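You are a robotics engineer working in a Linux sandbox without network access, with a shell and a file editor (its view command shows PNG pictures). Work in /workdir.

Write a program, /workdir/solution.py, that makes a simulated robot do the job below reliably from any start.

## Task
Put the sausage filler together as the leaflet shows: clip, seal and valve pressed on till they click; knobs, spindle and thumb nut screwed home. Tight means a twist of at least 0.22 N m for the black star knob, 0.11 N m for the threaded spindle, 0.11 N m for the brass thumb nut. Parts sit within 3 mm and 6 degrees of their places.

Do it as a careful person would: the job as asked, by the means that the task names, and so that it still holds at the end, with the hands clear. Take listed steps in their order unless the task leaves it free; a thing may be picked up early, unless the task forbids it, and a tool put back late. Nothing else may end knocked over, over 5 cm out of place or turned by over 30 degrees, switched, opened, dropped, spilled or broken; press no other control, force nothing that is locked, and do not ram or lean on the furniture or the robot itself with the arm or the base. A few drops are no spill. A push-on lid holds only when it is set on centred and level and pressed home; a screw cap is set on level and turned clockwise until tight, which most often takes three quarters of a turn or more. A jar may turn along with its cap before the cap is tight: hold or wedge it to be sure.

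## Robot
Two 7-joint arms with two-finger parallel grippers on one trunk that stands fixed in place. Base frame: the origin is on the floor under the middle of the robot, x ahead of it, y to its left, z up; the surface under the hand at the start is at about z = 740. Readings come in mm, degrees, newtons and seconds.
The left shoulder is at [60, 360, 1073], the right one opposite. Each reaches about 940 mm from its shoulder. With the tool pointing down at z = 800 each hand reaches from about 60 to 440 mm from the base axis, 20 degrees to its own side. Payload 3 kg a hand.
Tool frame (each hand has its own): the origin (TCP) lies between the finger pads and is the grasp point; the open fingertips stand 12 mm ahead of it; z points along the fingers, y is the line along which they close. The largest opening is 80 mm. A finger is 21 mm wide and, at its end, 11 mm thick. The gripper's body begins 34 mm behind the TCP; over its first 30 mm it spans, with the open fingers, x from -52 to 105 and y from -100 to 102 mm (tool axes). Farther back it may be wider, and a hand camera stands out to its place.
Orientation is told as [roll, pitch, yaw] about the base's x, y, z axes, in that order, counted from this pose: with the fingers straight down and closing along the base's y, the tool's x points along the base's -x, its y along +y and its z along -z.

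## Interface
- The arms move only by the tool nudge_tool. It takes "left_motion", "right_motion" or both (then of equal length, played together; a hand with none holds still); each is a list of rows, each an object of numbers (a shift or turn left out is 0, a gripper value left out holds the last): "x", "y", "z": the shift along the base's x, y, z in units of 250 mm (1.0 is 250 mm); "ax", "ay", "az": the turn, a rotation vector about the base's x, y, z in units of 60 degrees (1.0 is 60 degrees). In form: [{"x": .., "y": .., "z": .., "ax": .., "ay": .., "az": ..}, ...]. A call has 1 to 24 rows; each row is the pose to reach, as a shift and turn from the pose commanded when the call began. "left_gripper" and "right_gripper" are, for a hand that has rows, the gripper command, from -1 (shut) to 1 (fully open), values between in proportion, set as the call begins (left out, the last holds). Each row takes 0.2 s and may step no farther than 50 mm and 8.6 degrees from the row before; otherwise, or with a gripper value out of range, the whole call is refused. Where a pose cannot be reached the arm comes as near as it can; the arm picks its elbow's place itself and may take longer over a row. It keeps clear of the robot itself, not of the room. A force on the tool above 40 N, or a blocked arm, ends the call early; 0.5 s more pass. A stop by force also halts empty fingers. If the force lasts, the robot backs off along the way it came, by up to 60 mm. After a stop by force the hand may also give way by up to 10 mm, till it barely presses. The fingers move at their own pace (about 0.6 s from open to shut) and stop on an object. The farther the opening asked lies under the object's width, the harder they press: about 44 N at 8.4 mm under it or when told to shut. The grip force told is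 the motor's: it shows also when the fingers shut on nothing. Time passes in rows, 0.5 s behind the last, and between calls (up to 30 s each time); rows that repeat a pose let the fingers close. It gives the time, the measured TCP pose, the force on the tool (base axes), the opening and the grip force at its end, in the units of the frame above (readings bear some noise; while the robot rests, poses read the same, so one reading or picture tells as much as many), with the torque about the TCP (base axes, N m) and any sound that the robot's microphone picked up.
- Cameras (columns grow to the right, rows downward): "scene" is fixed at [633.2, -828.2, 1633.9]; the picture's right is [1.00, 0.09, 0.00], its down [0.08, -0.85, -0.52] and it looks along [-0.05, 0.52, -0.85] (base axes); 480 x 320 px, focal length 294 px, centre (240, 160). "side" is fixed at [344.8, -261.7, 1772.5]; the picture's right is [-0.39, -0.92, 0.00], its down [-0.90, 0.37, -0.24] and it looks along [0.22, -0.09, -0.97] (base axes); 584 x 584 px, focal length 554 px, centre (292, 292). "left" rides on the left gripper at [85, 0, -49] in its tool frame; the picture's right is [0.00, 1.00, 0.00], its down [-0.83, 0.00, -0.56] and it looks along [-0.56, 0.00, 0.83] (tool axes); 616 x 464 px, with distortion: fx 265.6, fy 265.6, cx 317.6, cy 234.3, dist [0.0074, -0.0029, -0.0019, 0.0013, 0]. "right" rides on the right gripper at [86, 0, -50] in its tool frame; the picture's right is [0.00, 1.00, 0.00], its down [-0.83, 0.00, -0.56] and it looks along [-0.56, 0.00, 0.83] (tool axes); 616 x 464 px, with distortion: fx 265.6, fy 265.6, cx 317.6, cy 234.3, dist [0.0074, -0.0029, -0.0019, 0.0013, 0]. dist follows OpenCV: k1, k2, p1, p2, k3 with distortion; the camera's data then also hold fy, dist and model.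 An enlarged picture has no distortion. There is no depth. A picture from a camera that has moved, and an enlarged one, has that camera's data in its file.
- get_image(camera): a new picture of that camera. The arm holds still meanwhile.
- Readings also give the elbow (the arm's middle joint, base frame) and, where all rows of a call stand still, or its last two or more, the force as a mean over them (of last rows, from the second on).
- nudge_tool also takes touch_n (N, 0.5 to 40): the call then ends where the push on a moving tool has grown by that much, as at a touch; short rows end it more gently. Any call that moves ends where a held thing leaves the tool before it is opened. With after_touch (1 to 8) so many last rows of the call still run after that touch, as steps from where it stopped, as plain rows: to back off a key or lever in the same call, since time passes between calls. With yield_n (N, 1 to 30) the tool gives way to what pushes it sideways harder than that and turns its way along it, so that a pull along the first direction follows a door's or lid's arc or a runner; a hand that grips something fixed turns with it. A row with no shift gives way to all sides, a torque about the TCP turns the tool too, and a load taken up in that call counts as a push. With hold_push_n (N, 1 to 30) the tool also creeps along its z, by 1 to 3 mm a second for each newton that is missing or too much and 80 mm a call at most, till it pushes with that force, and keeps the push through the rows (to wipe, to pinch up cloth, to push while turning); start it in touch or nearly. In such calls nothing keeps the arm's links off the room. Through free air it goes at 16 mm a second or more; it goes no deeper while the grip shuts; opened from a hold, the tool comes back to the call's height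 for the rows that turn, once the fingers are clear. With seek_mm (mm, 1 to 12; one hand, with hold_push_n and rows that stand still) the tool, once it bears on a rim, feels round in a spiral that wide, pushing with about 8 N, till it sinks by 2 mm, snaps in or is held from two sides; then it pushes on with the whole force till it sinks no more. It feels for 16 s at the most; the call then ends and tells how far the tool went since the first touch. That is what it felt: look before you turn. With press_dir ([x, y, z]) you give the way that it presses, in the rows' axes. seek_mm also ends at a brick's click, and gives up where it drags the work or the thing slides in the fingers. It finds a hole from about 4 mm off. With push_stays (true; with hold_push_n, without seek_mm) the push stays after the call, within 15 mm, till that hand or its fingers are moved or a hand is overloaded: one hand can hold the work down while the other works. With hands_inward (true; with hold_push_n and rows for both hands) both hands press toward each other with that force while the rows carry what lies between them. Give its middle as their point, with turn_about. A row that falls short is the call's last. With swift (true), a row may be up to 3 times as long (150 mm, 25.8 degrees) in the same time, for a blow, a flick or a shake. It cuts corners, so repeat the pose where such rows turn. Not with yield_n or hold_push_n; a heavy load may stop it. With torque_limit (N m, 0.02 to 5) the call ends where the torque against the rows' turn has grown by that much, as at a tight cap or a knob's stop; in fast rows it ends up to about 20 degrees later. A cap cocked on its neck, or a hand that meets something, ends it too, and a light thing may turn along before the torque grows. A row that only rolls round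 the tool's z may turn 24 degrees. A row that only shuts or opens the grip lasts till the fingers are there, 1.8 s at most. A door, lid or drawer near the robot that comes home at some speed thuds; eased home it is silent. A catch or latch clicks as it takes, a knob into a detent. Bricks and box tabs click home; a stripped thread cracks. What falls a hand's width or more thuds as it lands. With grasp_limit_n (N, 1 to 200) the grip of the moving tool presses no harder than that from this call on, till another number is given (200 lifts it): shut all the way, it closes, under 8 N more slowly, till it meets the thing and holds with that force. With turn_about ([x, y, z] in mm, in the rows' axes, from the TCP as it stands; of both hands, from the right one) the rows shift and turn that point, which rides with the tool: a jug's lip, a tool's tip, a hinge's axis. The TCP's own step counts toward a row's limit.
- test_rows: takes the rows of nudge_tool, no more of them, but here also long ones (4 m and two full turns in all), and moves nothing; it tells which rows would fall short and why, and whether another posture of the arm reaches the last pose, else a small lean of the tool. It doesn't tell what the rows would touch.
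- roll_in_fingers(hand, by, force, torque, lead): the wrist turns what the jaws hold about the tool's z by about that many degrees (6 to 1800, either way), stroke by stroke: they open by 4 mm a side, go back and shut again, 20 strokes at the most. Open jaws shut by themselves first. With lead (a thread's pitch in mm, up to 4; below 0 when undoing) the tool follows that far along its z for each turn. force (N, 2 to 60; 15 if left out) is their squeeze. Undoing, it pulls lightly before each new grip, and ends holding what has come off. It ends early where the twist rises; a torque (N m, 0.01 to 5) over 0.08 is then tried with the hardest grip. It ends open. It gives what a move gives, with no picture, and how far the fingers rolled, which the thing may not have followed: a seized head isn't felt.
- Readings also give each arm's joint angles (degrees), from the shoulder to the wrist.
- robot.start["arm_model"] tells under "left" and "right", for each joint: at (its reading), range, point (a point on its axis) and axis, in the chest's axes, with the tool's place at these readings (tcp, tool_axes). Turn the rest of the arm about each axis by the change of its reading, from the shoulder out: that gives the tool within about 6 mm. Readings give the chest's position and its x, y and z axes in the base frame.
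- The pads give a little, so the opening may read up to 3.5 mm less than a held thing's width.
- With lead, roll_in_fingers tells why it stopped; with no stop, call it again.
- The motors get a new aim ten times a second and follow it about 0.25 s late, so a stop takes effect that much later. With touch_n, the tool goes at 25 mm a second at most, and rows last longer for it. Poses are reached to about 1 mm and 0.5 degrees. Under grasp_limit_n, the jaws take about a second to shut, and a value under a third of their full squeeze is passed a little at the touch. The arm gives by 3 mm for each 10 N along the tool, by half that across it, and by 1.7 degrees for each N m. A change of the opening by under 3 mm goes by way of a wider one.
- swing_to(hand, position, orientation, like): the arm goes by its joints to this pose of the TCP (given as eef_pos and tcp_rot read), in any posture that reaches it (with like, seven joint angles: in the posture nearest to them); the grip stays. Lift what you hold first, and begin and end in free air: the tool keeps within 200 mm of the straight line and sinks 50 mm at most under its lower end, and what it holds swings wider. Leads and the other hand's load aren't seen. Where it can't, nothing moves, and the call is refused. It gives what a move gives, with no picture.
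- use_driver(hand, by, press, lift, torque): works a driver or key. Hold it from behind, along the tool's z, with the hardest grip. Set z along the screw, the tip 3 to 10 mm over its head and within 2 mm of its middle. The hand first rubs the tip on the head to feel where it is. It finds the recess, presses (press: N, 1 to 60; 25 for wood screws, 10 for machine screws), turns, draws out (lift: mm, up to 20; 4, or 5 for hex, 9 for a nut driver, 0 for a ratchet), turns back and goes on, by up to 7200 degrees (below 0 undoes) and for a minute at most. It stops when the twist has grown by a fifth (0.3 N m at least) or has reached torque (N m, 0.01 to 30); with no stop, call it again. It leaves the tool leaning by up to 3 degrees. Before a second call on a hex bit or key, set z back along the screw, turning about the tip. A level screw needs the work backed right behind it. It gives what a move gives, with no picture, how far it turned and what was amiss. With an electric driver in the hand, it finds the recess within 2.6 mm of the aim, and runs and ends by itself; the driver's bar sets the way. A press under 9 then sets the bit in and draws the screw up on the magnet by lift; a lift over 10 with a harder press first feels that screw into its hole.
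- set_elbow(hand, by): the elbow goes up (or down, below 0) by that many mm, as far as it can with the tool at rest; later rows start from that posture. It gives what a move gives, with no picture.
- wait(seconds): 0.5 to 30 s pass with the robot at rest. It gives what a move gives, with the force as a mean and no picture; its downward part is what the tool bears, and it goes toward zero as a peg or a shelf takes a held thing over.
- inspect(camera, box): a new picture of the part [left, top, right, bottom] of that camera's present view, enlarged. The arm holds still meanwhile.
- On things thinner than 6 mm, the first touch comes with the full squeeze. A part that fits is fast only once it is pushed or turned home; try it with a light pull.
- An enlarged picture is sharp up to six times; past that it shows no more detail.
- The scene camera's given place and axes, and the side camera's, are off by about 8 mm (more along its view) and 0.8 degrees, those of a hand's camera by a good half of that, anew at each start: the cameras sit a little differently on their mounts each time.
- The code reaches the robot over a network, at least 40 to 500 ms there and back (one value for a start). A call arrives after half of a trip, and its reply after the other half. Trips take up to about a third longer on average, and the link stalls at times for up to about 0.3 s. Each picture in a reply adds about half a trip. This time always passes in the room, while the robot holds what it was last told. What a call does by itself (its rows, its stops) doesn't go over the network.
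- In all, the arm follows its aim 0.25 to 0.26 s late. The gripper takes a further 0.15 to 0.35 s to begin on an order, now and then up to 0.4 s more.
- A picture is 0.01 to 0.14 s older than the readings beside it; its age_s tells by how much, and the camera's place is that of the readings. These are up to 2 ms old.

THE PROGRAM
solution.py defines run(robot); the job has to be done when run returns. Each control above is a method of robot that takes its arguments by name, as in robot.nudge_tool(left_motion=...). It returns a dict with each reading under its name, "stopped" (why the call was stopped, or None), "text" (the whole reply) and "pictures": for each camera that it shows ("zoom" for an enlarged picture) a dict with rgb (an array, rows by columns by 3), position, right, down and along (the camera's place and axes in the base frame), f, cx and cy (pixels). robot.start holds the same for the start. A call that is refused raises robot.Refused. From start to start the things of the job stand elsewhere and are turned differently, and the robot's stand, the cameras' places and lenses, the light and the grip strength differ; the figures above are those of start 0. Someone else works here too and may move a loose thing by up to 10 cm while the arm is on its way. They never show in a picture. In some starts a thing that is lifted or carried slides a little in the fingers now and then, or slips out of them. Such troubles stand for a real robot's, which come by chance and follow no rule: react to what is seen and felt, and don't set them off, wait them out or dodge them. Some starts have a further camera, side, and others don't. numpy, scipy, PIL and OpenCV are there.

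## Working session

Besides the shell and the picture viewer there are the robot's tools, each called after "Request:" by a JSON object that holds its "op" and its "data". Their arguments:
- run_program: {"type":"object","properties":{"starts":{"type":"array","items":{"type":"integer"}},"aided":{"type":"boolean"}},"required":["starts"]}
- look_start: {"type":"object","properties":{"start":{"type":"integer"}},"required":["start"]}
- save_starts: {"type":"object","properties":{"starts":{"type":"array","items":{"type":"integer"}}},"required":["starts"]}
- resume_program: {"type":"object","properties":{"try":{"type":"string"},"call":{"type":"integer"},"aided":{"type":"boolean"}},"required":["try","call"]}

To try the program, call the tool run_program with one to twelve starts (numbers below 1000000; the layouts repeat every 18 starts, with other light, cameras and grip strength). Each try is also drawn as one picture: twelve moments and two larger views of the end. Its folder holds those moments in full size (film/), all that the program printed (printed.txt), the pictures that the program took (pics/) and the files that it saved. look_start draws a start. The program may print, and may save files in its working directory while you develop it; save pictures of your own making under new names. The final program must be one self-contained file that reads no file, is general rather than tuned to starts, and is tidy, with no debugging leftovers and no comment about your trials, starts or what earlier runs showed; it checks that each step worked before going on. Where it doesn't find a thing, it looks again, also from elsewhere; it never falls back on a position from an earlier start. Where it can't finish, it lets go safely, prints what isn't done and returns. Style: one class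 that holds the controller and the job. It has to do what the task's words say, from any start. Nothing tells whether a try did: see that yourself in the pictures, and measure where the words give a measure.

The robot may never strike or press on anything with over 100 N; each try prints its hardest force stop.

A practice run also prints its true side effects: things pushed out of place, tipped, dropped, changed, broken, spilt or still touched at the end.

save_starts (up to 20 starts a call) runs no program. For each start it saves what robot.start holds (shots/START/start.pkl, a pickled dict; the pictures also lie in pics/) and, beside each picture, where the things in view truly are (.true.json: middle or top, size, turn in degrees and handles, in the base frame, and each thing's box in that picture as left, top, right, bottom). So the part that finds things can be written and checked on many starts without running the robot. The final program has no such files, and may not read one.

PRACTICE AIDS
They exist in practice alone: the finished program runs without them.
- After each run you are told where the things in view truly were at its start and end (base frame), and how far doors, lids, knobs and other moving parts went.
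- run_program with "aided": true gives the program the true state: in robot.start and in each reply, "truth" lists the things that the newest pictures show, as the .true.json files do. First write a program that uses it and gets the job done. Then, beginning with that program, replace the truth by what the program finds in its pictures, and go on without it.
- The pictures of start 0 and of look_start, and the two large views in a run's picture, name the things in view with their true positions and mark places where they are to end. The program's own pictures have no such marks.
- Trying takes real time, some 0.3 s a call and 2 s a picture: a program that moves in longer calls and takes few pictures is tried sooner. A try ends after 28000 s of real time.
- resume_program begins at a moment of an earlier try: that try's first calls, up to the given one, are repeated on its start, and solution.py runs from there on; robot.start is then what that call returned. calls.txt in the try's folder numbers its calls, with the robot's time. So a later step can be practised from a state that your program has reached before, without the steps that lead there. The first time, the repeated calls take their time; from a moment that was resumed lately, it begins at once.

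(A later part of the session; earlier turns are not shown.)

```bash
cd /workdir && cat src/h_plans.py
```

```text
    # ---------------------------------------------------------------------------------------- planning

    def pick_cost(self, name, T, grip, points):
        """How awkward it is to take a part that lies at T by this grip, or to leave it there."""
        tool = T @ grip.pose
        cost = burden(self.arm, (tool, hover(T, grip, 45)), hand_boxes(grip.opening), points, self.table, (3, 4))
        if np.isinf(cost) or distances(grip.pose, HAND, PARTS[name].shape.cloud).min() < 3:
            return np.inf
        return cost + lean_of(tool) / 12 + grip.handicap

    def picks(self, name, points):
        """The grips by which a part can be taken where it lies, with their costs, the best first."""
        choice = turning_grips(name, self.at[name], self.table) if self.fallen(name) else PARTS[name].grips
        costs = [(self.pick_cost(name, self.at[name], grip, points), grip) for grip in choice]
        return sorted((pair for pair in costs if np.isfinite(pair[0])), key=lambda pair: pair[0])

    def best_turn(self, name, grip, release, points, known):
        """The turn at which a part is best seated with the tool at that pose on it, and how awkward that is."""
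        spec, costs = PARTS[name], {}
        margins = np.array([spec.margin, 3]) - 1.8 * bool(self.held)
        seat = self.at[spec.parent] @ spec.seat
        turns = range(0, 360, 90 if name == "crank" else spec.repeat or 15)
        if name == "nozzle":
            turns = [bearing(inv(seat)[:3, :3] @ UP) - bearing(-grip[:3, 2])]
        for turn in turns:
            tools = [seat @ spin(turn) @ shift(z=depth) @ grip for depth in (spec.stop, spec.entry + 6)]
            key = np.round(tools[0], 1).tobytes()
            if key not in known:
                known[key] = burden(self.arm, tools, hand_boxes(release), points, self.table, margins)
                known[key] += lean_of(tools[0]) / 6 - twist(self.arm, tools[0]) / 150 if spec.thread else 0
            costs[turn] = known[key] + (angle_between(tools[0], self.tool) / 200 if self.held else 0)
            if name == "crank":
                costs[turn] += abs(wrap(yaw_of(inv(self.at["base"]) @ seat) + turn)) // 45 * 6
            if name == "barrel":
                costs[turn] += grip[1, 3] / 20
        return min(costs.items(), key=lambda pair: pair[1])

    def seatings(self, name):
        """The grips by which a part can be seated, each with its cost and the part's best turn."""
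        points, known, found = self.points([name]), {}, []
        for grip in PARTS[name].grips:
            if grip.seats and not (PARTS[name].upright and lean_of(grip.pose) > 4):
                turn, cost = self.best_turn(name, grip.pose, grip.release, points, known)
                found += [(cost, grip, turn)] * int(np.isfinite(cost))
        return found

    def free_spots(self, radius, near, skip=()):
        """Places on the table with room for a thing of that radius, handiest first."""
        free = self.top.astype(np.uint8)
        free[cells_of(np.vstack([self.points(skip), self.reserved]))] = 0
        room = cv2.distanceTransform(cv2.morphologyEx(free, cv2.MORPH_OPEN, disc(8)), cv2.DIST_L2, 5) * CELL
        spots = lattice(XS[::10], YS[::10], [self.table])
        spare = room[cells_of(spots)] - radius
        away = np.array([norm((spots - arm.shoulder)[:, :2], axis=1) for arm in (self.arm, self.arms["right"])])
        costs = 70 / spare.clip(1) + norm(spots - near, axis=1) / 200 + ((abs(away - 540) / 200) ** 4).mean(0)
        usable = (spare > 18) & (away > 330).all(0) & (away < 770).all(0)
        return [spots[k] for k in np.argsort(costs) if usable[k]]

    def ways_up(self, name, picks):
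        """Costs, grips and poses that leave a fallen part upright, or at least nearer to it, the best first."""
        T = self.at[name]
        ways = [(cost + tilt / 3 + abs(tilt_of(end) - tilt) / 3, grip, end) for cost, grip in picks[:60]
                for end, tilt in tipping(PARTS[name].shape, grip.pose, yaw_of(T @ grip.pose @ DOWN))
                if tilt < tilt_of(T) - 10]
        return sorted(ways, key=lambda way: way[0])

    def plan_aside(self, name, wanted):
        """Grips and free places for a loose part, where the right hand can take it by one of the wanted grips."""
        shape, points = PARTS[name].shape, self.points([name])
        later, picks, options = np.vstack([points, self.reserved]), self.picks(name, points), []
        if self.fallen(name):
            ways, wanted = self.ways_up(name, picks)[:16], []
        else:
            ways = [(cost, grip, rested(shape, self.at[name])) for cost, grip in picks[:8]]
        if not ways:
            return []
        radius = norm(apply(ways[0][2], shape.cloud)[:, :2], axis=1).max()
        for rank, spot in enumerate(self.free_spots(radius, self.cloud(name).mean(0), [name])[:90:3]):
            for angle in range(-180, 180, 30):
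                place = shift(*spot) @ spin(angle)
                with self.acting("right"):
                    again = [self.pick_cost(name, place @ ways[0][2], grip, later) for grip in wanted[:12]]
                again = min(again, default=0) + rank / 4 + abs(angle) / 180
                options += [(cost + again + self.pick_cost(name, place @ T, grip, points), grip, place @ T)
                            for cost, grip, T in ways if np.isfinite(again)]
            if rank >= 2 and any(np.isfinite(cost) for cost, _, _ in options):
                break
        return [(grip, T) for cost, grip, T in sorted(options, key=lambda entry: entry[0])[:8] if np.isfinite(cost)]

    def filler_cloud(self, base, before=None):
        """Points of the filler with its base at that pose, as it is going to be before that step."""
        at = {"base": base}
        for name in STEPS[:STEPS.index(before) if before else None]:
            at[name] = at[PARTS[name].parent] @ PARTS[name].seat
        return np.vstack([apply(T, PARTS[name].shape.cloud) for name, T in at.items()])

    def hemmed_in(self, base):
        """The parts that could not be taken when their turn comes, with the filler built at that pose."""
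        block = [self.cloud(name) for name in self.family("block")]
        fixed = np.vstack([self.strangers, block[0]])
        found = set()
        for name in self.loose() + self.family("block")[1:]:
            if gap(self.at[name], base) < 260:
                others = block[1:] if name not in self.holder else []
                points = np.vstack([fixed, self.filler_cloud(base, name), *others])
                if not any(np.isfinite(self.pick_cost(name, self.at[name], grip, points))
                           for grip in PARTS[name].grips) and self.picks(name, fixed):
                    found.add(name)
        return found

    def nozzle_room(self, base):
        """What is in the way of the nozzle and the clip with the base at that pose."""
        nozzle = base @ PARTS["barrel"].seat @ PARTS["nozzle"].seat
        tools = [base @ tool_pose((0, -FLANGE - reach, 45), 90) for reach in (35, 66)]
        tools.append(base @ tool_pose((0, -FLANGE, 70), 90, -25))
        if np.isinf(max(strain(self.arm, tool) for tool in tools)):
            return {"out of reach"}
        tube = apply(nozzle, lattice([0], [0], span(0, 115, 10)))
        clouds = {name: self.cloud(name) for name in self.at if name not in self.family("base") + ["barrel", "nozzle"]}
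        return {name for name, points in {**clouds, "strangers": self.strangers}.items() if len(points) and (
            min(min(clearance(self.arm, tool, hand_boxes(40), points)) for tool in tools) < 10
            or norm((points[:, None] - tube) * (1, 1, 0.8), axis=2).min() < 27)}

    def post_grip(self, path, side, points):
        """A grip on a post that can be kept while the base goes along the path."""
        options = []
        for grip in PARTS["base"].grips:
            tools = [B @ shift(side * POST) @ grip.pose for B in (path[0], path[len(path) // 2], path[-1])]
            if abs(twist(self.arm, tools[2]) - twist(self.arm, tools[0])) < 170:
                cost = sum(burden(self.arm, [T], hand_boxes(grip.opening), points, self.table, (4, 6)) for T in tools)
                options.append((cost + lean_of(grip.pose) / 3, grip))
        cost, grip = min(options, key=lambda pair: pair[0])
        return Record(**{**vars(grip), "pose": shift(side * POST) @ grip.pose}) if np.isfinite(cost) else None

    def plan_base(self, stations):
        """The cheapest way to walk the base to where the filler can be built, not by its former stations.

        Gives the pivots, the parts that are in the way, and the points of the room that must stay free.
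        """
        loose, filler = set(self.loose()), self.family("base")
        clouds = {name: self.cloud(name) for name in self.at if name not in filler}
        clouds["strangers"] = self.strangers
        fixed = self.points([*loose, *filler])
        plate = lattice(span(-110, 110, 20), span(-60, 72, 20), [0])
        ahead = lattice(span(-45, 45, 15), span(-195, -60, 15), [0])
        queue, visited, order = [(0, 0, "reached", self.at["base"], [], set())], set(), itertools.count(1)
        while queue and next(order) < 100000:
            cost, _, stage, base, pivots, blockers = heapq.heappop(queue)
            if stage == "checked":
                swept = [apply(B, plate) for _, path in pivots for B in path]
                return pivots, blockers, np.vstack([self.filler_cloud(base), apply(base, ahead), *swept])
            if stage == "roomy":
                if all(self.post_grip(path, side, fixed) is not None for side, path in pivots):
                    more = self.hemmed_in(base) - blockers
                    if more <= loose:
                        heapq.heappush(queue, (cost + len(more), next(order), "checked", base, pivots, blockers | more))
                continue
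            heading = bearing(base[:3, 3] - self.arm.shoulder) - yaw_of(base)
            work = max(strain(self.arm, base @ tool_pose(point, heading))
                       for point in ((POST, 0, 225), (-POST, 0, 225), (0, 0, 310)))
            if np.isfinite(work) and (more := self.nozzle_room(base) - blockers) <= loose:
                heapq.heappush(queue, (cost + len(more) + work / 3, next(order), "roomy",
                                       base, pivots, blockers | more))
            for side, angle in lattice(SIDES, (-90, -70, -50, -32, -16, 16, 32, 50, 70, 90)):
                path = pivoting(base, side, angle, 10)
                key = tuple(np.round([*path[-1][:2, 3] / 14, yaw_of(path[-1]) / 9]))
                posts = [apply(B, (side * POST, 0, 0)) for B in (path[0], path[-1])]
                if key in visited or len(pivots) > 4 or norm((posts - self.arm.shoulder)[:, :2], axis=1).max() > 860:
                    continue
                if any(gap(path[-1], B) < 12 and angle_between(path[-1], B) < 6 for B in stations):
                    continue
                hit = {name for name, points in clouds.items() if in_sweep(path, points)}
                if hit <= loose and self.top[cells_of(apply(path[-1], plate * 1.15))].all():
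                    visited.add(key)
                    heapq.heappush(queue, (cost + 1 + abs(angle) / 250 + len(hit - blockers), next(order), "reached",
                                           path[-1], pivots + [(side, path)], blockers | hit))
        raise RuntimeError("there is no place to build the filler")
```

```bash
cd /workdir && cat src/i_handling.py; cat dev.py; cat sol_topple.py; cat sol_full.py; cat build.sh
```

```text
    # ---------------------------------------------------------------------------------------- handling

    def take_hold(self, name, T, grip):
        """Comes down on a thing that is at T and shuts the fingers on it."""
        grasp = T @ grip.pose
        touched = self.move(hover(T, grip, 22), step=8, touch_n=8)
        if not touched:
            self.settle(hover(T, grip, 22))
            touched = self.move(grasp, step=4, touch_n=6)
        if not touched:
            self.settle(grasp)
            self.set_jaws(0, grasp_limit_n=200)
            if abs(self.width - grip.width) < 3:
                return
            self.set_jaws(grip.opening)
        self.lost.add("block" if self.holder.get(name) == "block" else name)
        raise RuntimeError(f"the fingers do not get the {name} as they should")

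    def pick(self, name, grip):
        before = self.at[name]
        self.travel(hover(before, grip, 55), grip.opening, glance=True)
        self.measure(name)
        if gap(before, self.at[name]) > 4 and np.isinf(self.pick_cost(name, self.at[name], grip, self.points([name]))):
            raise RuntimeError(f"the {name} needs another grip")
        self.take_hold(name, self.at[name], grip)
        miss = apply(inv(self.at[name] @ grip.pose), self.tool[:3, 3])
        self.held = Record(name=name, grip=grip.pose @ shift(*miss * (1, 0, 1)), width=grip.width,
                           release=grip.release, seats=grip.seats, turning=grip.turning)
        axis = self.at.pop(name)[:3, 2]
        if self.holder.pop(name, None):
            self.move(shift(*42 * axis) @ self.tool, step=4)
        else:
            self.move(raised(self.tool, 32), step=8)
        self.check_load([self.look_at(name, self.load)])

    def let_go(self):
        held, self.at[self.held.name], self.held = self.held, self.load, None
        self.set_jaws(held.release)

    def set_down(self, T):
        """Lowers the part in the hand on to the table at that pose, and leaves it."""
        name, turned = self.held.name, self.held.turning
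        self.travel(raised(T @ self.held.grip, 25))
        self.check_load([self.look_at(name, self.load)])
        if not self.move(raised(T @ self.held.grip, 10), step=4, touch_n=8):
            self.move(raised(T @ self.held.grip, -10), step=2, touch_n=5)
        self.let_go()
        self.at[name] = T
        self.rise(55)
        if not turned:
            self.measure(name)
        elif not self.examine(name, self.cloud(name).mean(0)):
            self.lost.add(name)
            raise RuntimeError(f"the {name} did not stay where it was set down")

    def set_aside(self, name, wanted=None):
        """Moves a loose part to a free place, or first a neighbour that leaves no room for the hand."""
        neighbours = [other for other in self.loose() if other != name and gap(self.at[other], self.at[name]) < 190]
        neighbours.sort(key=lambda other: gap(self.at[other], self.at[name]))
        for other, hand in itertools.product([name] * (name in self.loose()) + neighbours, ("right", "left")):
            cleared = [name] + (neighbours[:neighbours.index(other) + 1] if other != name else [])
            usual = [grip for grip in PARTS[other].grips if grip.seats and not grip.handicap]
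            with self.acting(hand):
                if other != name and (self.picks(name, self.points([name]))
                                      or not self.picks(name, self.points(cleared))):
                    continue
                plans = self.plan_aside(other, wanted if wanted and other == name else usual)
            for grip, T in plans:
                self.use(hand)
                grasp = self.at[other] @ grip.pose
                if self.reaches([grasp, raised(grasp, 60), T @ grip.pose]):
                    if not self.arm.calibrated:
                        self.calibrate(other)
                    self.pick(other, grip)
                    self.set_down(T)
                    self.use("right")
                    return
        raise RuntimeError(f"there is no way to take the {name}")

    def pivot_base(self, side, path):
        """Lifts one end of the base a little by its post and swings it round the feet of the other end."""
        grip = self.post_grip(path, side, self.points(self.family("base")))
        if grip is None:
            raise RuntimeError("there is no room to take the base by its post")
        self.travel(raised(path[0] @ grip.pose, 60), grip.opening, glance=True)
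        self.check_filler([self.look(apply(path[0], (0, 0, 70)), 260)])
        path = pivoting(self.at["base"], side, wrap(yaw_of(path[-1]) - yaw_of(path[0])), 5.5)
        self.take_hold("base", path[0], grip)
        hold = inv(path[0]) @ self.tool
        try:
            self.follow([raised(B @ hold, 8) for B in path[:1] + path + path[-1:]] + [raised(path[-1] @ hold, 2)])
        finally:
            base = self.tool @ inv(hold)
            self.displace("base", shift(*base[:2, 3], path[0][2, 3]) @ spin(yaw_of(base)) @ inv(self.at["base"]))
            self.set_jaws(grip.opening)
            self.rise(65)
        self.measure("base", reach=22)

    def make_room(self):
        """Walks the base, and sets parts aside, until the filler can be built."""
        stations = []
        for _ in range(20):
            pivots, blockers, self.reserved = self.plan_base(stations)
            if blockers:
                self.set_aside(min(blockers, key=lambda name: (not self.picks(name, self.points([name])),
                                                               gap(self.at[name], self.tool))))
            elif pivots:
                stations.append(self.at["base"])
                self.pivot_base(*pivots[0])
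            else:
                return
        raise RuntimeError("the base does not get to a place with enough room")

    # ---------------------------------------------------------------------------------------- fitting

    def fetch(self, name):
        """Takes a part by a grip with which it can be seated."""
        for _ in range(7):
            if self.fallen(name):
                self.set_aside(name)
                continue
            if PARTS[name].mark is not None and not PARTS[name].thread:
                self.study(name)
            seatings = sorted(self.seatings(name), key=lambda entry: entry[0])
            if not seatings:
                raise RuntimeError(f"there is no room to seat the {name}")
            points, start = self.points([name]), self.at[name]
            options = [(cost + self.pick_cost(name, start, grip, points), grip, turn) for cost, grip, turn in seatings]
            for cost, grip, turn in sorted(options, key=lambda entry: entry[0])[:6]:
                grasp, end = start @ grip.pose, self.seat_of(name) @ spin(turn) @ shift(z=PARTS[name].entry) @ grip.pose
                if np.isfinite(cost) and self.reaches([grasp, raised(grasp, 55), end]):
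                    self.pick(name, grip)
                    return
            self.set_aside(name, [grip for _, grip, _ in seatings])
        raise RuntimeError(f"the {name} does not come to lie so that it can be taken")

    def aim(self, turn, depth, offset=(0, 0)):
        """The tool's pose that has the part in the hand that far out of its seat."""
        return self.seat_of(self.held.name) @ shift(*offset, depth) @ spin(turn) @ self.held.grip

    def line_up(self, depth):
        """Holds the part that far before its seat, as measured there, and gives the turn at which it goes in."""
        name, turn = self.held.name, None
        for _ in range(4):
            last, (turn, cost) = turn, self.best_turn(name, self.held.grip, self.held.release - 5, self.points(), {})
            if np.isinf(cost):
                self.held.seats = False
                raise RuntimeError(f"the {name} has slid too far in the fingers")
            target = self.aim(turn, depth)
            if last is not None and gap(self.tool, target) < 4 and angle_between(self.tool, target) < 4:
                break
            if gap(self.tool, target) > 30 or angle_between(self.tool, target) > 30:
                self.dismiss_observer()
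                self.travel(raised(target, 25))
            self.settle(target)
            self.gauge()
        return turn

    def push_home(self):
        """Pushes the part in the hand gently into its seat and tells whether it got there; if not, backs off."""
        spec, way = PARTS[self.held.name], -self.seat_of(self.held.name)[:3, 2]

        def short():
            return (self.seat_of(self.held.name) - self.load)[:3, 3] @ way - spec.stop

        def push(force):
            self.move(shift(*way * (short() + 3 + force / 2)) @ self.tool, step=0.6 + force / 40, touch_n=force)

        self.clicked = False
        for force in (3, 4, 6, 9):
            push(force)
            if self.clicked or short() < spec.play / 2 or (force > 3 and short() + spec.stop > spec.entry - 0.8):
                break
        for force in (spec.press, 1.5 * spec.press) if spec.press and short() < 7 else ():
            if not self.clicked:
                push(force)
        if (self.clicked and spec.clicks or short() < spec.play) and (not spec.thread or self.start_thread()):
            return True
        self.move(shift(*-way * (spec.entry + 4 - spec.stop - short())) @ self.tool, step=3)
        return False

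    def insert(self, name):
        """Brings the part in the hand into its seat, feeling round where it was measured; gives its pose there."""
        spec = PARTS[name]
        wiggles = spec.wiggle * np.array((0, 1, -1, 2, -2) if spec.wiggle else (0,))
        for radius, count in ((0, 1), (0, len(wiggles)), (1.1, 6), (2.2, 8)):
            turn = self.line_up(spec.entry + (7 if not self.watching else 4))
            for angle, wiggle in zip(np.arange(count) * 360 / count, itertools.cycle(wiggles[:3 if radius else 5])):
                offset = apply(spin(angle), (radius, 0, 0))[:2]
                self.settle(self.aim(turn + wiggle, spec.entry + 4, offset))
                if self.push_home():
                    return self.seat_of(name) @ spin(turn + wiggle)
        self.held.seats = False
        raise RuntimeError(f"the {name} does not go in")

    def press_seal(self):
        """Presses the seal, which has dropped into the barrel, down with both fingertips until it clicks."""
        tools = [self.at["piston"] @ shift(z=15 + 12) @ spin(angle) @ DOWN for angle in ALL_ROUND]
        points = self.points(["barrel", "piston", "seal"])
        tool = min(tools, key=lambda T: burden(self.arm, [T], hand_boxes(43), points, self.table, (0, 3))
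                   + norm(turn_of(T @ inv(self.tool))) / 60)
        if gap(self.tool, tool) > 70:
            self.travel(raised(tool, 55))
        self.move(raised(tool, 55), far=True, opening=43)
        self.settle(raised(tool, 22))
        for force in (6, 20):
            if not self.clicked:
                self.move(raised(tool, -9), step=1.5, touch_n=force)
        if not self.clicked and self.tool[2, 3] - tool[2, 3] > 1.2:
            self.at["seal"] = raised(self.seat_of("seal"), self.tool[2, 3] - tool[2, 3])
            raise RuntimeError("the seal does not click")

    def stroke(self, angle, lead=0, **options):
        """Rolls the upright tool clockwise, following a thread of that pitch."""
        start, count = self.tool, int(abs(angle) / 23.5) + 1
        return self.follow([raised(about(start[:3, 3], -a) @ start, -lead * a / 360)
                            for a in np.arange(1, count + 1) * angle / count], **options)

    def screw(self, name):
        """Runs a threaded part that stands in its seat down, stroke by stroke, and tightens it."""
        spec, grip, centre = PARTS[name].thread, PARTS[name].grips[0], self.at[name][:2, 3]
        home = self.seat_of(name)[2, 3] + grip.pose[2, 3]

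        def wound():
            return self.now[self.arm.hand + "_joint angles"][6]

        def straighten():
            upright = tool_pose((*centre, max(self.tool[2, 3], home - 1)), yaw_of(self.tool @ DOWN))
            if gap(upright, self.tool) > 0.8 or lean_of(self.tool) > 0.8:
                self.move(upright)

        for _ in range(16):
            if wound() < 80:
                self.set_jaws(0, grasp_limit_n=12)
                if abs(self.width - grip.width) > 4:
                    self.set_jaws(grip.release)
                    self.lost.add(name)
                    raise RuntimeError(f"the {name} is not between the fingers")
                if self.stroke(100 - wound(), spec.lead, torque_limit=spec.limit) and self.tool[2, 3] - home < 3:
                    break
            self.set_jaws(grip.release)
            self.stroke(-60 * ((200 + wound()) // 60))
            straighten()
        self.follow([self.tool], grasp_limit_n=200)
        for _ in range(8):
            reply = self.call("roll_in_fingers", hand=self.arm.hand, by=240, torque=spec.torque)
            self.track(self.tool, 9 * np.eye(3))
            if "rose to the torque" in reply["text"]:
                return
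            straighten()
        raise RuntimeError(f"the {name} does not get tight")

    def start_thread(self):
        """Turns the part in the hand into its thread as far as the arm can, and tries it with a light pull."""
        start, centre, lead = self.tool, self.load[:3, 3], PARTS[self.held.name].thread.lead
        boxes, points, path = hand_boxes(self.held.release), self.points(), []
        for angle in range(0, 162, 7):
            tool = raised(about(centre, -angle) @ start, -0.5 - lead * angle / 360)
            if path and np.isinf(burden(self.arm, [tool], boxes, points, self.table, (2, 5))):
                break
            path.append(tool)
        self.follow(path, torque_limit=0.3)
        held = self.move(raised(self.tool, 3.5), step=0.5, touch_n=3)
        if not held:
            self.move(raised(self.tool, -4), step=0.5, touch_n=3)
        return held

    def regrip(self, name):
        """Sets the open fingers round a threaded part that stands in its seat, straight from above."""
        points = self.points([name])
        upright = [grip for grip in PARTS[name].grips if grip.seats and lean_of(grip.pose) < 1]
        grip = min(upright, key=lambda grip: self.pick_cost(name, self.at[name], grip, points))
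        self.travel(raised(self.at[name] @ grip.pose, 50), grip.opening)
        self.inspect_seat(name)
        self.take_hold(name, self.at[name], grip)

    def mount(self, name):
        """One step of the leaflet, taken up wherever an earlier go at it left off."""
        spec, seated = PARTS[name], self.holder.get(name) == PARTS[name].parent
        if self.held and (self.held.name != name or not self.held.seats):
            self.put_away()
        self.use("right")
        if seated and spec.thread:
            self.regrip(name)
        elif not (seated and name == "seal" and gap(self.at[name], self.seat_of(name)) < 21):
            if not self.held:
                if name in ("barrel", "nozzle", "clip") and not seated:
                    self.make_room()
                self.fetch(name)
            place = self.insert(name)
            aslant = spec.thread and (lean_of(self.tool) > 3 or norm((self.load - self.tool)[:2, 3]) > 1.5)
            if aslant or not spec.thread:
                self.let_go()
            self.held, self.at[name], self.holder[name] = None, raised(place, spec.stop), spec.parent
            if aslant:
                self.rise(50)
                self.regrip(name)
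        if spec.thread:
            self.screw(name)
            self.set_jaws(spec.grips[0].release)
        if name == "seal":
            self.rise(20)
            self.press_seal()
        self.rise(60)
        if spec.clicks and self.clicked:
            self.at[name] = self.seat_of(name) @ spin(yaw_of(inv(self.seat_of(name)) @ self.at[name]))
        elif self.inspect_seat(name) > (1.2 if name == "nozzle" else 2.5):
            raise RuntimeError(f"the {name} does not sit in its place")
        self.dismiss_observer()
        if spec.mark is not None:
            self.study(name)

    # ---------------------------------------------------------------------------------------- the whole

    def put_away(self):
        """Leaves the part in the hand on a free place of the table."""
        name, load = self.held.name, self.load
        rest = spin(yaw_of(load @ inv(PARTS[name].rest))) @ PARTS[name].rest
        rest = rested(PARTS[name].shape, load if self.held.turning else rest)
        radius = norm(apply(rest, PARTS[name].shape.cloud)[:, :2], axis=1).max()
        boxes, points = hand_boxes(self.held.release), self.points()
        for spot in self.free_spots(radius, load[:3, 3]):
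            for angle in (0, 45, -45, 90, -90):
                T = shift(*spot) @ spin(angle) @ rest
                if np.isfinite(burden(self.arm, [T @ self.held.grip], boxes, points, self.table - 7, (3, 4))):
                    self.set_down(T)
                    return
        raise RuntimeError(f"there is no free place for the {name}")

    def in_seat(self, name):
        """Looks whether a part that was last near its seat is in it."""
        spec, last = PARTS[name], self.at[name]
        if name not in STEPS[:len(self.done) + 1] or gap(last, self.seat_of(name)) > 70:
            return False
        self.at[name] = self.seat_of(name) @ shift(z=spec.stop) @ spin(yaw_of(inv(self.seat_of(name)) @ last))
        self.travel(self.viewpoint(self.cloud(name).mean(0), 220, 62, -45), 80)
        try:
            self.inspect_seat(name, least=0.57)
        except RuntimeError:
            self.at[name] = last
            return False
        finally:
            self.dismiss_observer()
        self.holder[name] = spec.parent
        return True

    def recover(self):
        """Gets the hand clear, and looks for whatever is not where it was thought to be."""
        height = np.clip(self.table + 330 - self.tool[2, 3], 0, 50)
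        self.move(within_reach(self.arm, raised(self.tool, height)), step=6, touch_n=15)
        self.dismiss_observer()
        if self.lost and self.held:
            self.put_away()
        for name in sorted(self.lost):
            if not self.in_seat(name):
                self.holder.pop(name, None)
                self.search_table(name, self.at[name][:3, 3])
            self.lost.discard(name)

    def attempt(self, step, *arguments):
        for tries in itertools.count(1):
            try:
                if tries > 1:
                    self.recover()
                return step(*arguments)
            except RuntimeError as trouble:
                if tries == 8:
                    raise
                print(f"Trying again, since {trouble}.")

    def withdraw(self):
        if self.held:
            self.put_away()
        self.dismiss_observer()
        self.park()

    def run(self):
        try:
            self.arm = self.arms["left"]
            self.attempt(self.use, "right")
            self.attempt(self.survey)
            for name in STEPS:
                self.attempt(self.mount, name)
                self.done.append(name)
            print("The filler is put together.")
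        except RuntimeError as trouble:
            print(f"Giving up, since {trouble}. Not done:", ", ".join(STEPS[len(self.done):]))
        try:
            self.lost.clear()
            self.attempt(self.withdraw)
        except RuntimeError as trouble:
            print(f"The hand is not clear, since {trouble}.")


def run(robot):
    FillerJob(robot).run()
import pickle,time,os,re,traceback
import job
from job import *
from data import KEY,OFF,draw
np.set_printoptions(precision=1,suppress=True,linewidth=200)
STD=('stops so far','time','left_','right_','chest','left joints','right joints')
def short(t):
    t=' | '.join(l for l in t.split('\n') if not l.startswith(STD))
    t=re.sub(r'\(\w+ hand\): the force on the tool changed by as much as was asked[^|]*','TOUCH',t)
    return re.sub(r'; the commanded pose[^|]*','',t)
class Dev(FillerJob):
    def __init__(s,robot,state=None):
        s.n=0; s.k=0; s.truth=[]; s.t0=time.time()
        if state:
            s.__dict__.update(pickle.load(open(state,'rb'))); s.robot=robot
        else: FillerJob.__init__(s,robot)
    def say(s,*a): print(f'[{s.n} {s.now["time"]:.0f}s]',*a,flush=True,file=open('log.txt','a'))
    def dump(s,tag):
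        d={k:v for k,v in s.__dict__.items() if k not in('robot','view')}; d['now']={k:v for k,v in s.now.items() if k!='pictures'}
        pickle.dump(d,open(f'state_{s.n}_{tag.replace(" ","")}.pkl','wb'))
    def call(s,control,**a):
        s.n+=1
        r=FillerJob.call(s,control,**a)
        if control=='inspect':
            s.truth=r.get('truth') or []
            s.__dict__.setdefault('alltruth',{}).update({(t['name'],round(t['centre'][1]/40) if 'star' in t['name'] else 0):t for t in s.truth})
        elif short(r['text']) and not (control=='test_rows' and 'fall short' not in r['text']):
            s.say('   ',control.replace('nudge_tool',''),s.reading[:3,3],'w',s.width,'F',s.force,{k:v for k,v in a.items() if 'motion' not in k and k!='press_dir'},short(r['text'])[:230])
        return r
    def track(s,aim,doubt):
        print(s.n,s.arm.hand,*np.round(np.r_[(s.reading-aim)[:3,3],gap(aim,s.tool),angle_between(aim,s.tool),np.trace(doubt),np.trace(s.arm.doubt)],2),int(bool(s.now['stopped'])),file=open('track.txt','a'))
        FillerJob.track(s,aim,doubt)
    def look(s,*a):
        s.view=FillerJob.look(s,*a); s.view.n=s.n
        print(s.n,s.arm.hand,*np.round(s.view.pose[:3].ravel(),5),file=open('views.txt','a')); return s.view
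    def error(s,name,T,truth=None):
        k=name.split()[0]; c=apply(T,-np.array(OFF[k]))
        ts=[t for t in (s.truth if truth is None else truth) if KEY.get(t['name'])==k]
        if not ts: return ''
        t=min(ts,key=lambda t:norm(c-t['centre'])); rep=PARTS[name].repeat
        yaw=bearing(-T[:3,2]) if k=='nozzle' else yaw_of(T)
        rep=360 if k=='nozzle' else rep
        return f"err {c-t['centre']} yaw {(yaw-t['yaw']+rep/2)%rep-rep/2 if rep else 0:.1f} tilt {tilt_of(T):.1f}/{t['tilt']}"
    def note(s,tag,name,T,views,bodies=None,more=''):
        s.k+=1; s.say(f'  #{s.k}',tag,name,T[:3,3],f'q{LAST[0]:.2f}',s.error(name,T),more)
        others=s.bodies(s.at) if s.held and s.held.name==name else s.occluders([name] if bodies is None else s.family('base'))
        im=np.hstack([cv2.resize(draw(v,bodies or [(PARTS[name].shape,T)],others),(616,464)) for v in views])
        cv2.imwrite(f'o{s.k:03d}_{tag}_{name.replace(" ","")}.jpg',im[...,::-1])
    def measure(s,name,*a,**k):
        try: FillerJob.measure(s,name,*a,**k)
        finally: s.note('study' if k.get('closely') else 'measure',name,s.at[name],[s.view])
    def check_load(s,views,*a):
        g=s.held.grip; r=FillerJob.check_load(s,views,*a); d=inv(s.held.grip)@g
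        s.note('load'+str(len(views)),s.held.name,s.load,views,more=f'slid {d[:3,3]} {turn_of(d)}'); return r
    def check_filler(s,views,*a):
        b=s.at['base']
        try: FillerJob.check_filler(s,views,*a)
        finally: s.note('filler','base',s.at['base'],views[-1:],s.bodies(s.family('base')),f"moved {(s.at['base']-b)[:2,3]} {yaw_of(s.at['base']@inv(b)):.1f}")
    def observe(s,name,T):
        v=FillerJob.observe(s,name,T)
        if v: s.note('side','base',s.at['base'],v[1:],s.bodies(s.family('base')),f"cam {v[0].pose[:3,3]} {(v[0].pose-s.arms['left'].tool@s.arms['left'].mount)[:3,3]}")
        else: s.say('  NO SIDE VIEW',s.watching,LAST[0])
        return v
    def check_posts(s):
        b=s.at['base']; FillerJob.check_posts(s); s.note('posts','base',s.at['base'],[s.view],s.bodies(['base']),f"moved {(s.at['base']-b)[:2,3]} {yaw_of(s.at['base']@inv(b)):.1f}")
    def inspect_seat(s,name,**k):
        r=None
        try: r=FillerJob.inspect_seat(s,name,**k); return r
        finally: s.note('review',name,s.at[name],REFIT[0],more=f'off {r and round(r,1)}')
    def push_home(s):
        r=FillerJob.push_home(s); s.say('  push',r,'clicked'*s.clicked,(inv(s.seat_of(s.held.name))@s.load)[:3,3]); return r
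    def start_thread(s):
        r=FillerJob.start_thread(s); s.say('  pull',r); return r
    def true_knob(s,g):
        r=FillerJob.true_knob(s,g); s.say('knob?',g[:2,3],r is not None,LAST[:2]); return r
    def calibrate(s,name):
        FillerJob.calibrate(s,name); s.say('calibrated',s.arm.mount[:3,3],'table',round(s.table,1),LAST[0],s.error(name,s.at[name]))
    def survey(s):
        FillerJob.survey(s)
        for n in s.at: s.say('   ',n,s.at[n][:3,3],s.error(n,s.at[n],list(s.alltruth.values())))
        s.dump('survey')
    def mount(s,name,*a):
        s.dump(name); s.say('=====',name,f'real {time.time()-s.t0:.0f}s'); return FillerJob.mount(s,name,*a)
    def pick(s,name,grip):
        T=s.at[name]@grip.pose; s.say('pick',name,s.arm.hand,f'w{grip.width} twist {twist(s.arm,T):.0f} lean {lean_of(T):.0f}'); return FillerJob.pick(s,name,grip)
    def set_down(s,T): s.say('set down',T[:3,3]); return FillerJob.set_down(s,T)
    def pivot_base(s,side,path): s.say('pivot',side,path[-1][:2,3],round(yaw_of(path[-1]))); return FillerJob.pivot_base(s,side,path)
    def examine(s,name,place):
        r=FillerJob.examine(s,name,place); s.note('examine',name,s.at[name],[s.view],more=f'{place} {r}'); return r
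    def search_table(s,name,*a): s.say('SEARCH',name); return FillerJob.search_table(s,name,*a)
    def attempt(s,step,*a):
        def logged(*a):
            try: return step(*a)
            except RuntimeError as e:
                s.say('!!!!! TROUBLE',e); s.dump('trouble'); raise
        return FillerJob.attempt(s,logged,*a)
    def recover(s):
        try: FillerJob.recover(s)
        except RuntimeError as e: s.say('!!!!! IN RECOVERY',e); raise
LAST=[0,0]; REFIT=[None]
_fit,_refit=job.fit,job.refit
def fit(*a,**k):
    r=_fit(*a,**k); LAST[:]=[round(float(r.quality),2),LAST[0]]; return r
def refit(views,*a):
    REFIT[0]=views; r=_refit(views,*a); LAST[0]=r.quality; return r
job.fit,job.refit=fit,refit
import os
os.environ['OMP_NUM_THREADS']=os.environ['OPENBLAS_NUM_THREADS']='1'
import sys; sys.path.insert(0,'/workdir')
from dev import *
class Lay(Dev):
    """practice: lays parts on their side on purpose, to rehearse standing them up"""
    laying=None
    def fallen(s,name): return name==s.laying or Dev.fallen(s,name)
    def ways_up(s,name,picks):
        if name!=s.laying: return Dev.ways_up(s,name,picks)
        T=s.at[name]
        picks=[p for p in picks if (T@p[1].pose)[2,0]<-0.3]
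        return sorted([(c+abs(tilt_of(e)-t)/3,g,e) for c,g in picks[:80] for e,t in tipping(PARTS[name].shape,g.pose,yaw_of(T@g.pose@DOWN)) if 50<t<100],key=lambda w:w[0])
    def survey(s):
        Dev.survey(s)
        k=int(abs(s.at['base'][0,3]+s.at['base'][1,3])+abs(s.at['nut'][0,3]))%3
        for name in (['barrel','knob 1'],['barrel','nut'],['barrel','clip'])[k]:
            s.laying=name; s.say('===== lay',name)
            try: s.set_aside(name)
            except RuntimeError as e:
                s.say('!!!!! TROUBLE laying',e); s.laying=None
                if s.held: s.put_away()
            s.laying=None; s.use('right'); s.lost.add(name); s.recover()
def run(robot):
    j=Lay(robot)
    try: j.run()
    except Exception: traceback.print_exc(file=sys.stdout); j.dump('fail')
    j.say('real',time.time()-j.t0,'cpu',time.process_time())
import os
os.environ['OMP_NUM_THREADS']=os.environ['OPENBLAS_NUM_THREADS']='1'
import sys; sys.path.insert(0,'/workdir')
from dev import *
def run(robot):
    j=Dev(robot)
    try: j.run()
    except Exception: traceback.print_exc(file=sys.stdout); j.dump('fail')
    j.say('real',time.time()-j.t0,'cpu',time.process_time())
cd /workdir && cat src/[a-z]_*.py > job.py
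```

```bash
cd /workdir && awk '/def travel/,/def examine/' src/g_job.py
```

```text
    def travel(self, target, opening=None, glance=False):
        """Goes up, across and down, high enough for the hand and its load to pass over everything."""
        start, boxes, points = self.tool, self.boxes(), self.points()
        height = max(start[2, 3], target[2, 3], self.table + (0 if self.held else 195))
        for height in np.arange(height, height + 300, 15):
            ends = [within_reach(self.arm, raised(T, height - T[2, 3])) for T in (start, target)]
            if all(min(clearance(self.arm, T, boxes, points)) > 22 for T in crossing(self.arm, *ends, 25)):
                break
        if gap(start, ends[0]) > 4:
            self.move(ends[0])
        self.move(ends[1], step=28 if self.held else 36, far=True, opening=opening)
        if glance:
            self.glance()
        if gap(self.tool, target) > 4:
            self.move(target, step=14)

    def reaches(self, stops):
        """Asks the robot whether the arm can take these poses one after the other."""
        poses, last = [], self.tool
        for T in stops:
            poses += crossing(self.arm, last, T, 300)[12::13] + [T]
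            last = T
        text = self.call("test_rows", **self.rows(poses))["text"]
        return "fall short" not in text

    def park(self):
        place = self.arm.shoulder + (190, -340 * self.arm.side, 60)
        self.travel(tool_pose(place, bearing(place - self.arm.shoulder) + 30 * self.arm.side), 80)

    def use(self, hand):
        """Goes on with that hand, once the other is out of its way."""
        if self.arm.hand != hand:
            self.park()
            self.arm = self.arms[hand]

    # ------------------------------------------------------------------------------------ what is where

    @property
    def load(self):
        return self.tool @ inv(self.held.grip)

    def family(self, name):
        """A thing and all that it carries."""
        return [name] + [n for child, holder in self.holder.items() if holder == name for n in self.family(child)]

    def bodies(self, names):
        return [(PARTS[name].shape, self.at[name]) for name in names]

    def occluders(self, skip):
        """All bodies but the skipped ones, the one in the hand included."""
        held = [(PARTS[self.held.name].shape, self.load)] if self.held else []
        return self.bodies(name for name in self.at if name not in skip) + held

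    def gripper(self, hand):
        tool, half = self.arms[hand].tool, self.now[hand + "_width"] / 2
        return [(PALM, tool)] + [(FINGER, tool @ spin(a) @ shift(y=half)) for a in (0, 180)]

    def cloud(self, name):
        return apply(self.at[name], PARTS[name].shape.cloud)

    def points(self, skip=()):
        return np.vstack([self.strangers] + [self.cloud(name) for name in self.at if name not in skip])

    def boxes(self):
        if not self.held:
            return hand_boxes(80)
        return hand_boxes(self.width, apply(inv(self.held.grip), PARTS[self.held.name].shape.cloud))

    def loose(self):
        return [name for name in STEPS if name in self.at and name not in self.holder]

    def fallen(self, name):
        return PARTS[name].waist is not None and tilt_of(self.at[name]) > 30

    def seat_of(self, name):
        return self.at[PARTS[name].parent] @ PARTS[name].seat

    def displace(self, name, motion):
        for member in self.family(name):
            self.at[member] = motion @ self.at[member]

    def whole(self, names):
        """The shape of several things as one, in the frame of the first."""
        if len(names) == 1:
            return PARTS[names[0]].shape
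        return solid(*[(apply(inv(self.at[names[0]]) @ T, shape.vertices), shape.faces)
                       for shape, T in self.bodies(names)])

    # ----------------------------------------------------------------------------------------- looking

    def look(self, point=None, size=0):
        """A view of the hand's camera: all of it, or size mm round a point."""
        arm, camera, corner, extent = self.arm, self.tool @ self.arm.mount, np.zeros(2), self.arm.size
        if point is not None:
            seen = apply(inv(camera), point)
            extent = arm.size * np.clip(size * arm.f / max(seen[2], 20) / arm.size[1], 0.17, 1)
            corner = np.clip(to_pixels(arm, seen) - extent / 2, 0, arm.size - extent)
        reply = self.call("inspect", camera=arm.hand, box=[int(v) for v in (*corner, *corner + extent)])
        return make_view(reply["pictures"]["zoom"], camera, self.gripper("left") + self.gripper("right"))

    def look_at(self, name, T):
        points = apply(T, PARTS[name].shape.cloud)
        return self.look((points.min(0) + points.max(0)) / 2, 1.05 * norm(np.ptp(points, axis=0)) + 25)

    def viewpoint(self, point, distance, elevation, winding, lean=0):
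        """A free pose whose camera looks at the point from about that far and that steeply."""
        yaw = bearing(point - self.arm.shoulder) + 45 * self.arm.side + winding
        tool = tool_pose((0, 0, 0), yaw, lean)
        camera = point + apply(spin(yaw) @ pitch(elevation), (-distance, 0, 0))
        tool = shift(*camera - (tool @ self.arm.mount)[:3, 3]) @ tool
        boxes, points = self.boxes(), self.points()
        for _ in range(30):
            tool = within_reach(self.arm, tool)
            if min(*clearance(self.arm, tool, boxes, points), *headroom(tool, self.table)) > 28:
                break
            tool = raised(tool, 12)
        return tool

    def overview(self, places, height=450, winding=-120):
        """Wide views from above the given places."""
        views = []
        for x, y in places:
            self.travel(self.viewpoint(np.array([x, y, self.table]), height, 90, winding, 24), 80)
            views.append(self.look())
        return views

    def identify(self, name, views, allowed):
        """The places where the views may show a thing that is on the table, likeliest first."""
        spec = PARTS[name]
        patches = [(colour, shape, spec.rest) for colour, shape in spec.colours]
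        if self.holder.get("valve") == name == "block":
            patches.append(("blue", SHAPES["valve"], IN_BLOCK["valve"]))
        shape, found = self.whole(self.family(name)), []
        swing = 180 if tilt_of(spec.rest) > 10 else spec.repeat / 2
        seen = sightings(views, patches, self.table, allowed, 5 if "knob" in name else 3)
        for score, T in seen:
            if score > max(0.7, seen[0][0] - 0.22):
                near = [n for n in self.at if n not in self.family(name) and gap(self.at[n], T) < 250]
                located = locate(views, shape, T @ spec.rest, 16, swing, self.bodies(near))
                if located.quality > 0.4:
                    found.append((score + located.quality, located.pose))
        return [T for _, T in sorted(found, key=lambda pair: -pair[0])]

    def find(self, name, views):
        """Looks for a thing in wide views, on ground that no other known thing takes."""
        taken = ground_of(self.bodies(n for n in self.at if n not in self.family(name)))
        found = self.identify(name, views, self.top & (cv2.dilate(taken, disc(4)) == 0))
        if "knob" in name:
            found = sorted(found, key=lambda T: gap(T, self.at.get(name, self.at["block"])))
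            found = (T for T in map(self.true_knob, found) if T is not None)
        for T in found:
            if name in self.at:
                self.displace(name, T @ inv(self.at[name]))
            self.at[name] = T
            return True
        return False

    def true_knob(self, guess):
        """The pose of a knob from close by, unless it is the smaller knob of another kit."""
        self.travel(self.viewpoint(guess[:3, 3], 190, 65, -45), 80)
        view = self.look(guess[:3, 3] + 15 * UP, 75)
        ours, theirs = (locate([view], shape, guess, 8, 30) for shape in (SHAPES["knob"], LOOK_ALIKE))
        return ours.pose if ours.quality > max(0.45, theirs.quality) else None

    def examine(self, name, place):
```

```bash
cd /workdir && cat sq.sh; grep -n "===== spindle" -A 60 runs/034_start37/log.txt | cut -c1-210 | head -70
```

```text
# sq.sh RUN FROM TO [chars]: very compact section
awk "/===== $2/{p=1} /===== $3/{p=0} p" runs/$1*/log.txt | grep -E "TOUCH|push|load2|measure|review|TROUBLE|pick" | sed -E 's/^\[[0-9]+ [0-9]+s\]//; s/\[ +/[/g; s/ +/ /g; s/(#[0-9]+ [a-z0-9]+ [a-z]+( [12])?) \[[^]]*\]/\1/; s/^ \[[-0-9.]+ [-0-9.]+ ([0-9.]+) ?\] w.*TOUCH/z\1/; s/push (True|False).*/\1;/; s/tilt 0.0\/0//' | tr '\n' ' ' | sed 's/ #/\n#/g' | cut -c1-${4:-260}; echo
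233:[950 1718s] ===== spindle real 1398s
234-[951 1718s] pick spindle right w22.7 twist 39 lean 0
235-[955 1724s]   #116 measure spindle [ 607.8 -366.8  744. ] q0.89 err [ 0.8  3.2 -0.3] yaw -0.6 tilt 0.0/0 
236-[963 1734s]   #117 load1 spindle [ 607.1 -367.6  785.7] q0.93 err [-0.5  2.6 -0.6] yaw -0.4 tilt 0.4/0 slid [ 0.2 -0.1 -0. ] [-0.4  0.3 -0.2]
237-[970 1743s]   #118 filler base [ 647.4 -188.4  740. ] q0.83 err [-0.1 -0.4  0. ] yaw -0.3 tilt 0.0/0 moved [-0.4 -0.4] 0.2
238-[975 1752s]   #119 side base [ 647.4 -188.4  740. ] q0.75 err [-0.1 -0.4  0. ] yaw -0.3 tilt 0.0/0 cam [ 440.4  135.8 1060.4] [-2.  -0.1 -0.8]
239-[975 1752s]   #120 load2 spindle [ 648.3 -188.   895.8] q0.89 err [-1.3 -0.2 -0.5] yaw 0.5 tilt 0.4/0 slid [ 1.4 -0.2 -0.7] [-0.  -0.4  0. ]
240-[980 1769s]   pull False
241-[981 1771s]   push False  [ 0.5 -0.2 22.4]
242-[991 1787s]   #121 filler base [ 647.9 -187.9  740. ] q0.82 err [0.4 0.  0. ] yaw -0.6 tilt 0.0/0 moved [0.5 0.5] -0.3
243-[996 1794s]   #122 side base [ 647.9 -187.9  740. ] q0.76 err [0.4 0.  0. ] yaw -0.6 tilt 0.0/0 cam [ 444.9  139.3 1059.6] [ 0.2  1.2 -0.5]
244-[996 1794s]   #123 load2 spindle [ 646.3 -187.5  891.8] q0.84 err [-1.2  1.   0.5] yaw -0.0 tilt 0.7/1 slid [-0.2 -0.2  0.2] [ 0.2 -0.6 -0.2]
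245-[998 1802s]      [ 647.2 -187.2  967.6] w 22.8 F [-0.6 -1.1 -0.5] {'touch_n': 3} stopped in row 22 TOUCH
246-[1001 1812s]   pull False
247-[1002 1814s]   push False  [ 0.4 -0.2 21.8]
248-[1010 1828s]   #124 filler base [ 647.4 -188.1  740. ] q0.82 err [-0.1 -0.1  0. ] yaw -0.4 tilt 0.0/0 moved [-0.5 -0.1] 0.2
249-[1015 1835s]   #125 side base [ 647.4 -188.1  740. ] q0.79 err [-0.1 -0.1  0. ] yaw -0.4 tilt 0.0/0 cam [ 443.5  135.9 1060.4] [-0.6  0.1 -0.1]
250-[1015 1835s]   #126 load2 spindle [ 647.  -187.2  891.9] q0.86 err [-1.4  0.4  0.7] yaw 0.9 tilt 0.7/1 slid [-0.1  0.   0.1] [ 0.1 -0.7 -0.5]
251-[1021 1853s]   pull False
252-[1022 1855s]   push False  [ 0.9 -0.4 22.1]
253-[1027 1866s]      [ 647.  -189.1  972.4] w 22.8 F [-1.  -0.9 -1.1] {'touch_n': 3} stopped in row 19 TOUCH
254-[1030 1877s]   pull False
255-[1031 1878s]   push False  [ 1.2  1.3 21.9]
256-[1038 1900s]   pull False
257-[1039 1902s]   push False  [ 0.4  1.6 21.5]
258-[1043 1911s]      [ 645.2 -187.5  977.4] w 22.8 F [-0.4 -0.7 -1.5] {'touch_n': 3} stopped in row 13 TOUCH
259-[1047 1925s]   pull False
260-[1048 1926s]   push False  [-0.4 -0.6 21.9]
261-[1052 1935s]      [ 644.8 -186.8  978.8] w 22.8 F [ 0.6  0.2 -0.4] {'touch_n': 3} stopped in row 8 TOUCH
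262-[1053 1937s]      [ 644.8 -188.   979.1] w 22.8 F [ 0.5  0.9 -1. ] {'touch_n': 4} stopped in row 6 TOUCH
263-[1054 1938s]   push False  [-0.5 -1.6 22.1]
264-[1059 1954s]   pull False
265-[1060 1956s]   push False  [ 0.7 -1.3 22.2]
266-[1068 1970s]   #127 filler base [ 646.1 -186.8  740. ] q0.76 err [-1.4  1.1  0. ] yaw -0.4 tilt 0.0/0 moved [-1.3  1.3] -0.1
267-[1073 1978s]   #128 side base [ 646.1 -186.8  740. ] q0.75 err [-1.4  1.1  0. ] yaw -0.4 tilt 0.0/0 cam [ 441.9  137.5 1057.7] [-0.9  0.5 -0.3]
268-[1073 1978s]   #129 load2 spindle [ 645.8 -187.   891.3] q0.86 err [-2.3  1.5  0.1] yaw 1.3 tilt 1.0/1 slid [-0.5 -0.1  0.4] [ 0.  -1.1 -0.6]
269-[1075 1982s]      [ 646.  -189.4  978.3] w 22.8 F [ 0.2 -0.2  0.5] {'touch_n': 3} stopped in row 8 TOUCH
270-[1076 1984s]      [ 645.9 -189.4  978.3] w 22.8 F [ 1.  -0.1  0.1] {'touch_n': 4} stopped in row 6 TOUCH
271-[1080 1997s]   pull False
272-[1081 1999s]   push False  [ 2.6  0.2 21.7]
273-[1085 2007s]      [ 645.9 -187.9  981.5] w 22.8 F [ 0.3 -0.4 -0.2] {'touch_n': 3} stopped in row 7 TOUCH
274-[1086 2009s]      [ 645.5 -187.8  981.5] w 22.8 F [ 0.3 -0.4 -0.1] {'touch_n': 4} stopped in row 5 TOUCH
275-[1087 2010s]   push False  [ 0.6  0.8 22.3]
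276-[1089 2012s]      [ 646.  -186.7  982. ] w 22.8 F [-0.1 -0.4  0.5] {'touch_n': 3} stopped in row 4 TOUCH
277-[1090 2014s]      [ 646.4 -186.9  982. ] w 22.8 F [-1.2  0.  -0.3] {'touch_n': 4} stopped in row 5 TOUCH
278-[1091 2014s]   push False  [-0.5  1.5 22. ]
279-[1093 2016s]      [ 648.5 -185.7  982.5] w 22.8 F [ 0.2  0.8 -0.1] {'touch_n': 3} stopped in row 4 TOUCH
280-[1094 2018s]      [ 648.2 -186.7  982.2] w 22.8 F [1.  0.  0.3] {'touch_n': 4} stopped in row 4 TOUCH
281-[1095 2018s]   push False  [-0.8  2.4 21.8]
282-[1097 2021s]      [ 645.3 -184.8  982.8] w 22.8 F [ 1.3 -0.5 -0.1] {'touch_n': 3} stopped in row 4 TOUCH
283-[1098 2023s]      [ 645.3 -184.9  982.8] w 22.8 F [-0.1  0.3  1.5] {'touch_n': 4} stopped in row 7 TOUCH
284-[1099 2023s]   push False  [-2.3  0.2 21.9]
285-[1103 2027s]      [ 644.1 -185.4  981.7] w 22.8 F [-0.8  0.3  0.8] {'touch_n': 3} stopped in row 3 TOUCH
286-[1104 2029s]      [ 644.6 -185.6  981.7] w 22.8 F [-0.3 -0.6  0.7] {'touch_n': 4} stopped in row 5 TOUCH
287-[1105 2030s]   push False  [-2.  -1.5 22.3]
288-[1107 2032s]      [ 643.9 -186.4  983. ] w 22.8 F [ 0.6  0.4 -0.2] {'touch_n': 3} stopped in row 5 TOUCH
289-[1108 2033s]      [ 643.9 -186.4  983. ] w 22.8 F [0.3 0.1 1.1] {'touch_n': 4} stopped in row 4 TOUCH
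290-[1109 2034s]   push False  [ 0.2 -2.7 21.9]
291-[1111 2036s]      [ 643.6 -189.1  982.2] w 22.8 F [-0.2 -0.5 -0.1] {'touch_n': 3} stopped in row 4 TOUCH
292-[1112 2038s]      [ 643.9 -189.5  982.2] w 22.8 F [-0.5 -0.3 -0.7] {'touch_n': 4} stopped in row 6 TOUCH
293-[1113 2039s]   push False  [ 1.5 -1.5 21.4]
--
295:[1116 2048s] ===== spindle real 1734s
296-[1116 2048s] set down [500.  25. 740.]
297-[1119 2054s]   #130 load1 spindle [499.1  25.8 764.9] q0.90 err [-0.6 -0.1  3.7] yaw 1.2 tilt 1.6/2 slid [0.8 0.4 0.1] [-0.  -1.7  0.2]
298-[1121 2057s]      [497.   26.  833.7] w 22.8 F [ 0.2 -0.1  1. ] {'touch_n': 5} stopped in row 6 TOUCH
299-[1124 2060s]   #131 measure spindle [497.7  25.1 740. ] q0.93 err [-1.3  1.1 -0.3] yaw 0.5 tilt 0.0/0 
300-[1125 2060s] pick spindle right w22.7 twist -87 lean 0
301-[1130 2068s]   #132 measure spindle [499.3  25.7 740. ] q0.87 err [ 0.3  1.7 -0.3] yaw 0.5 tilt 0.0/0 
302-[1137 2077s]   #133 load1 spindle [498.8  26.1 772.4] q0.52 err [-1.6  2.7 32.1] yaw -1.4 tilt 0.7/2 slid [-0.  -0.1 -0. ] [-0.4  0.6 -0.1]
```

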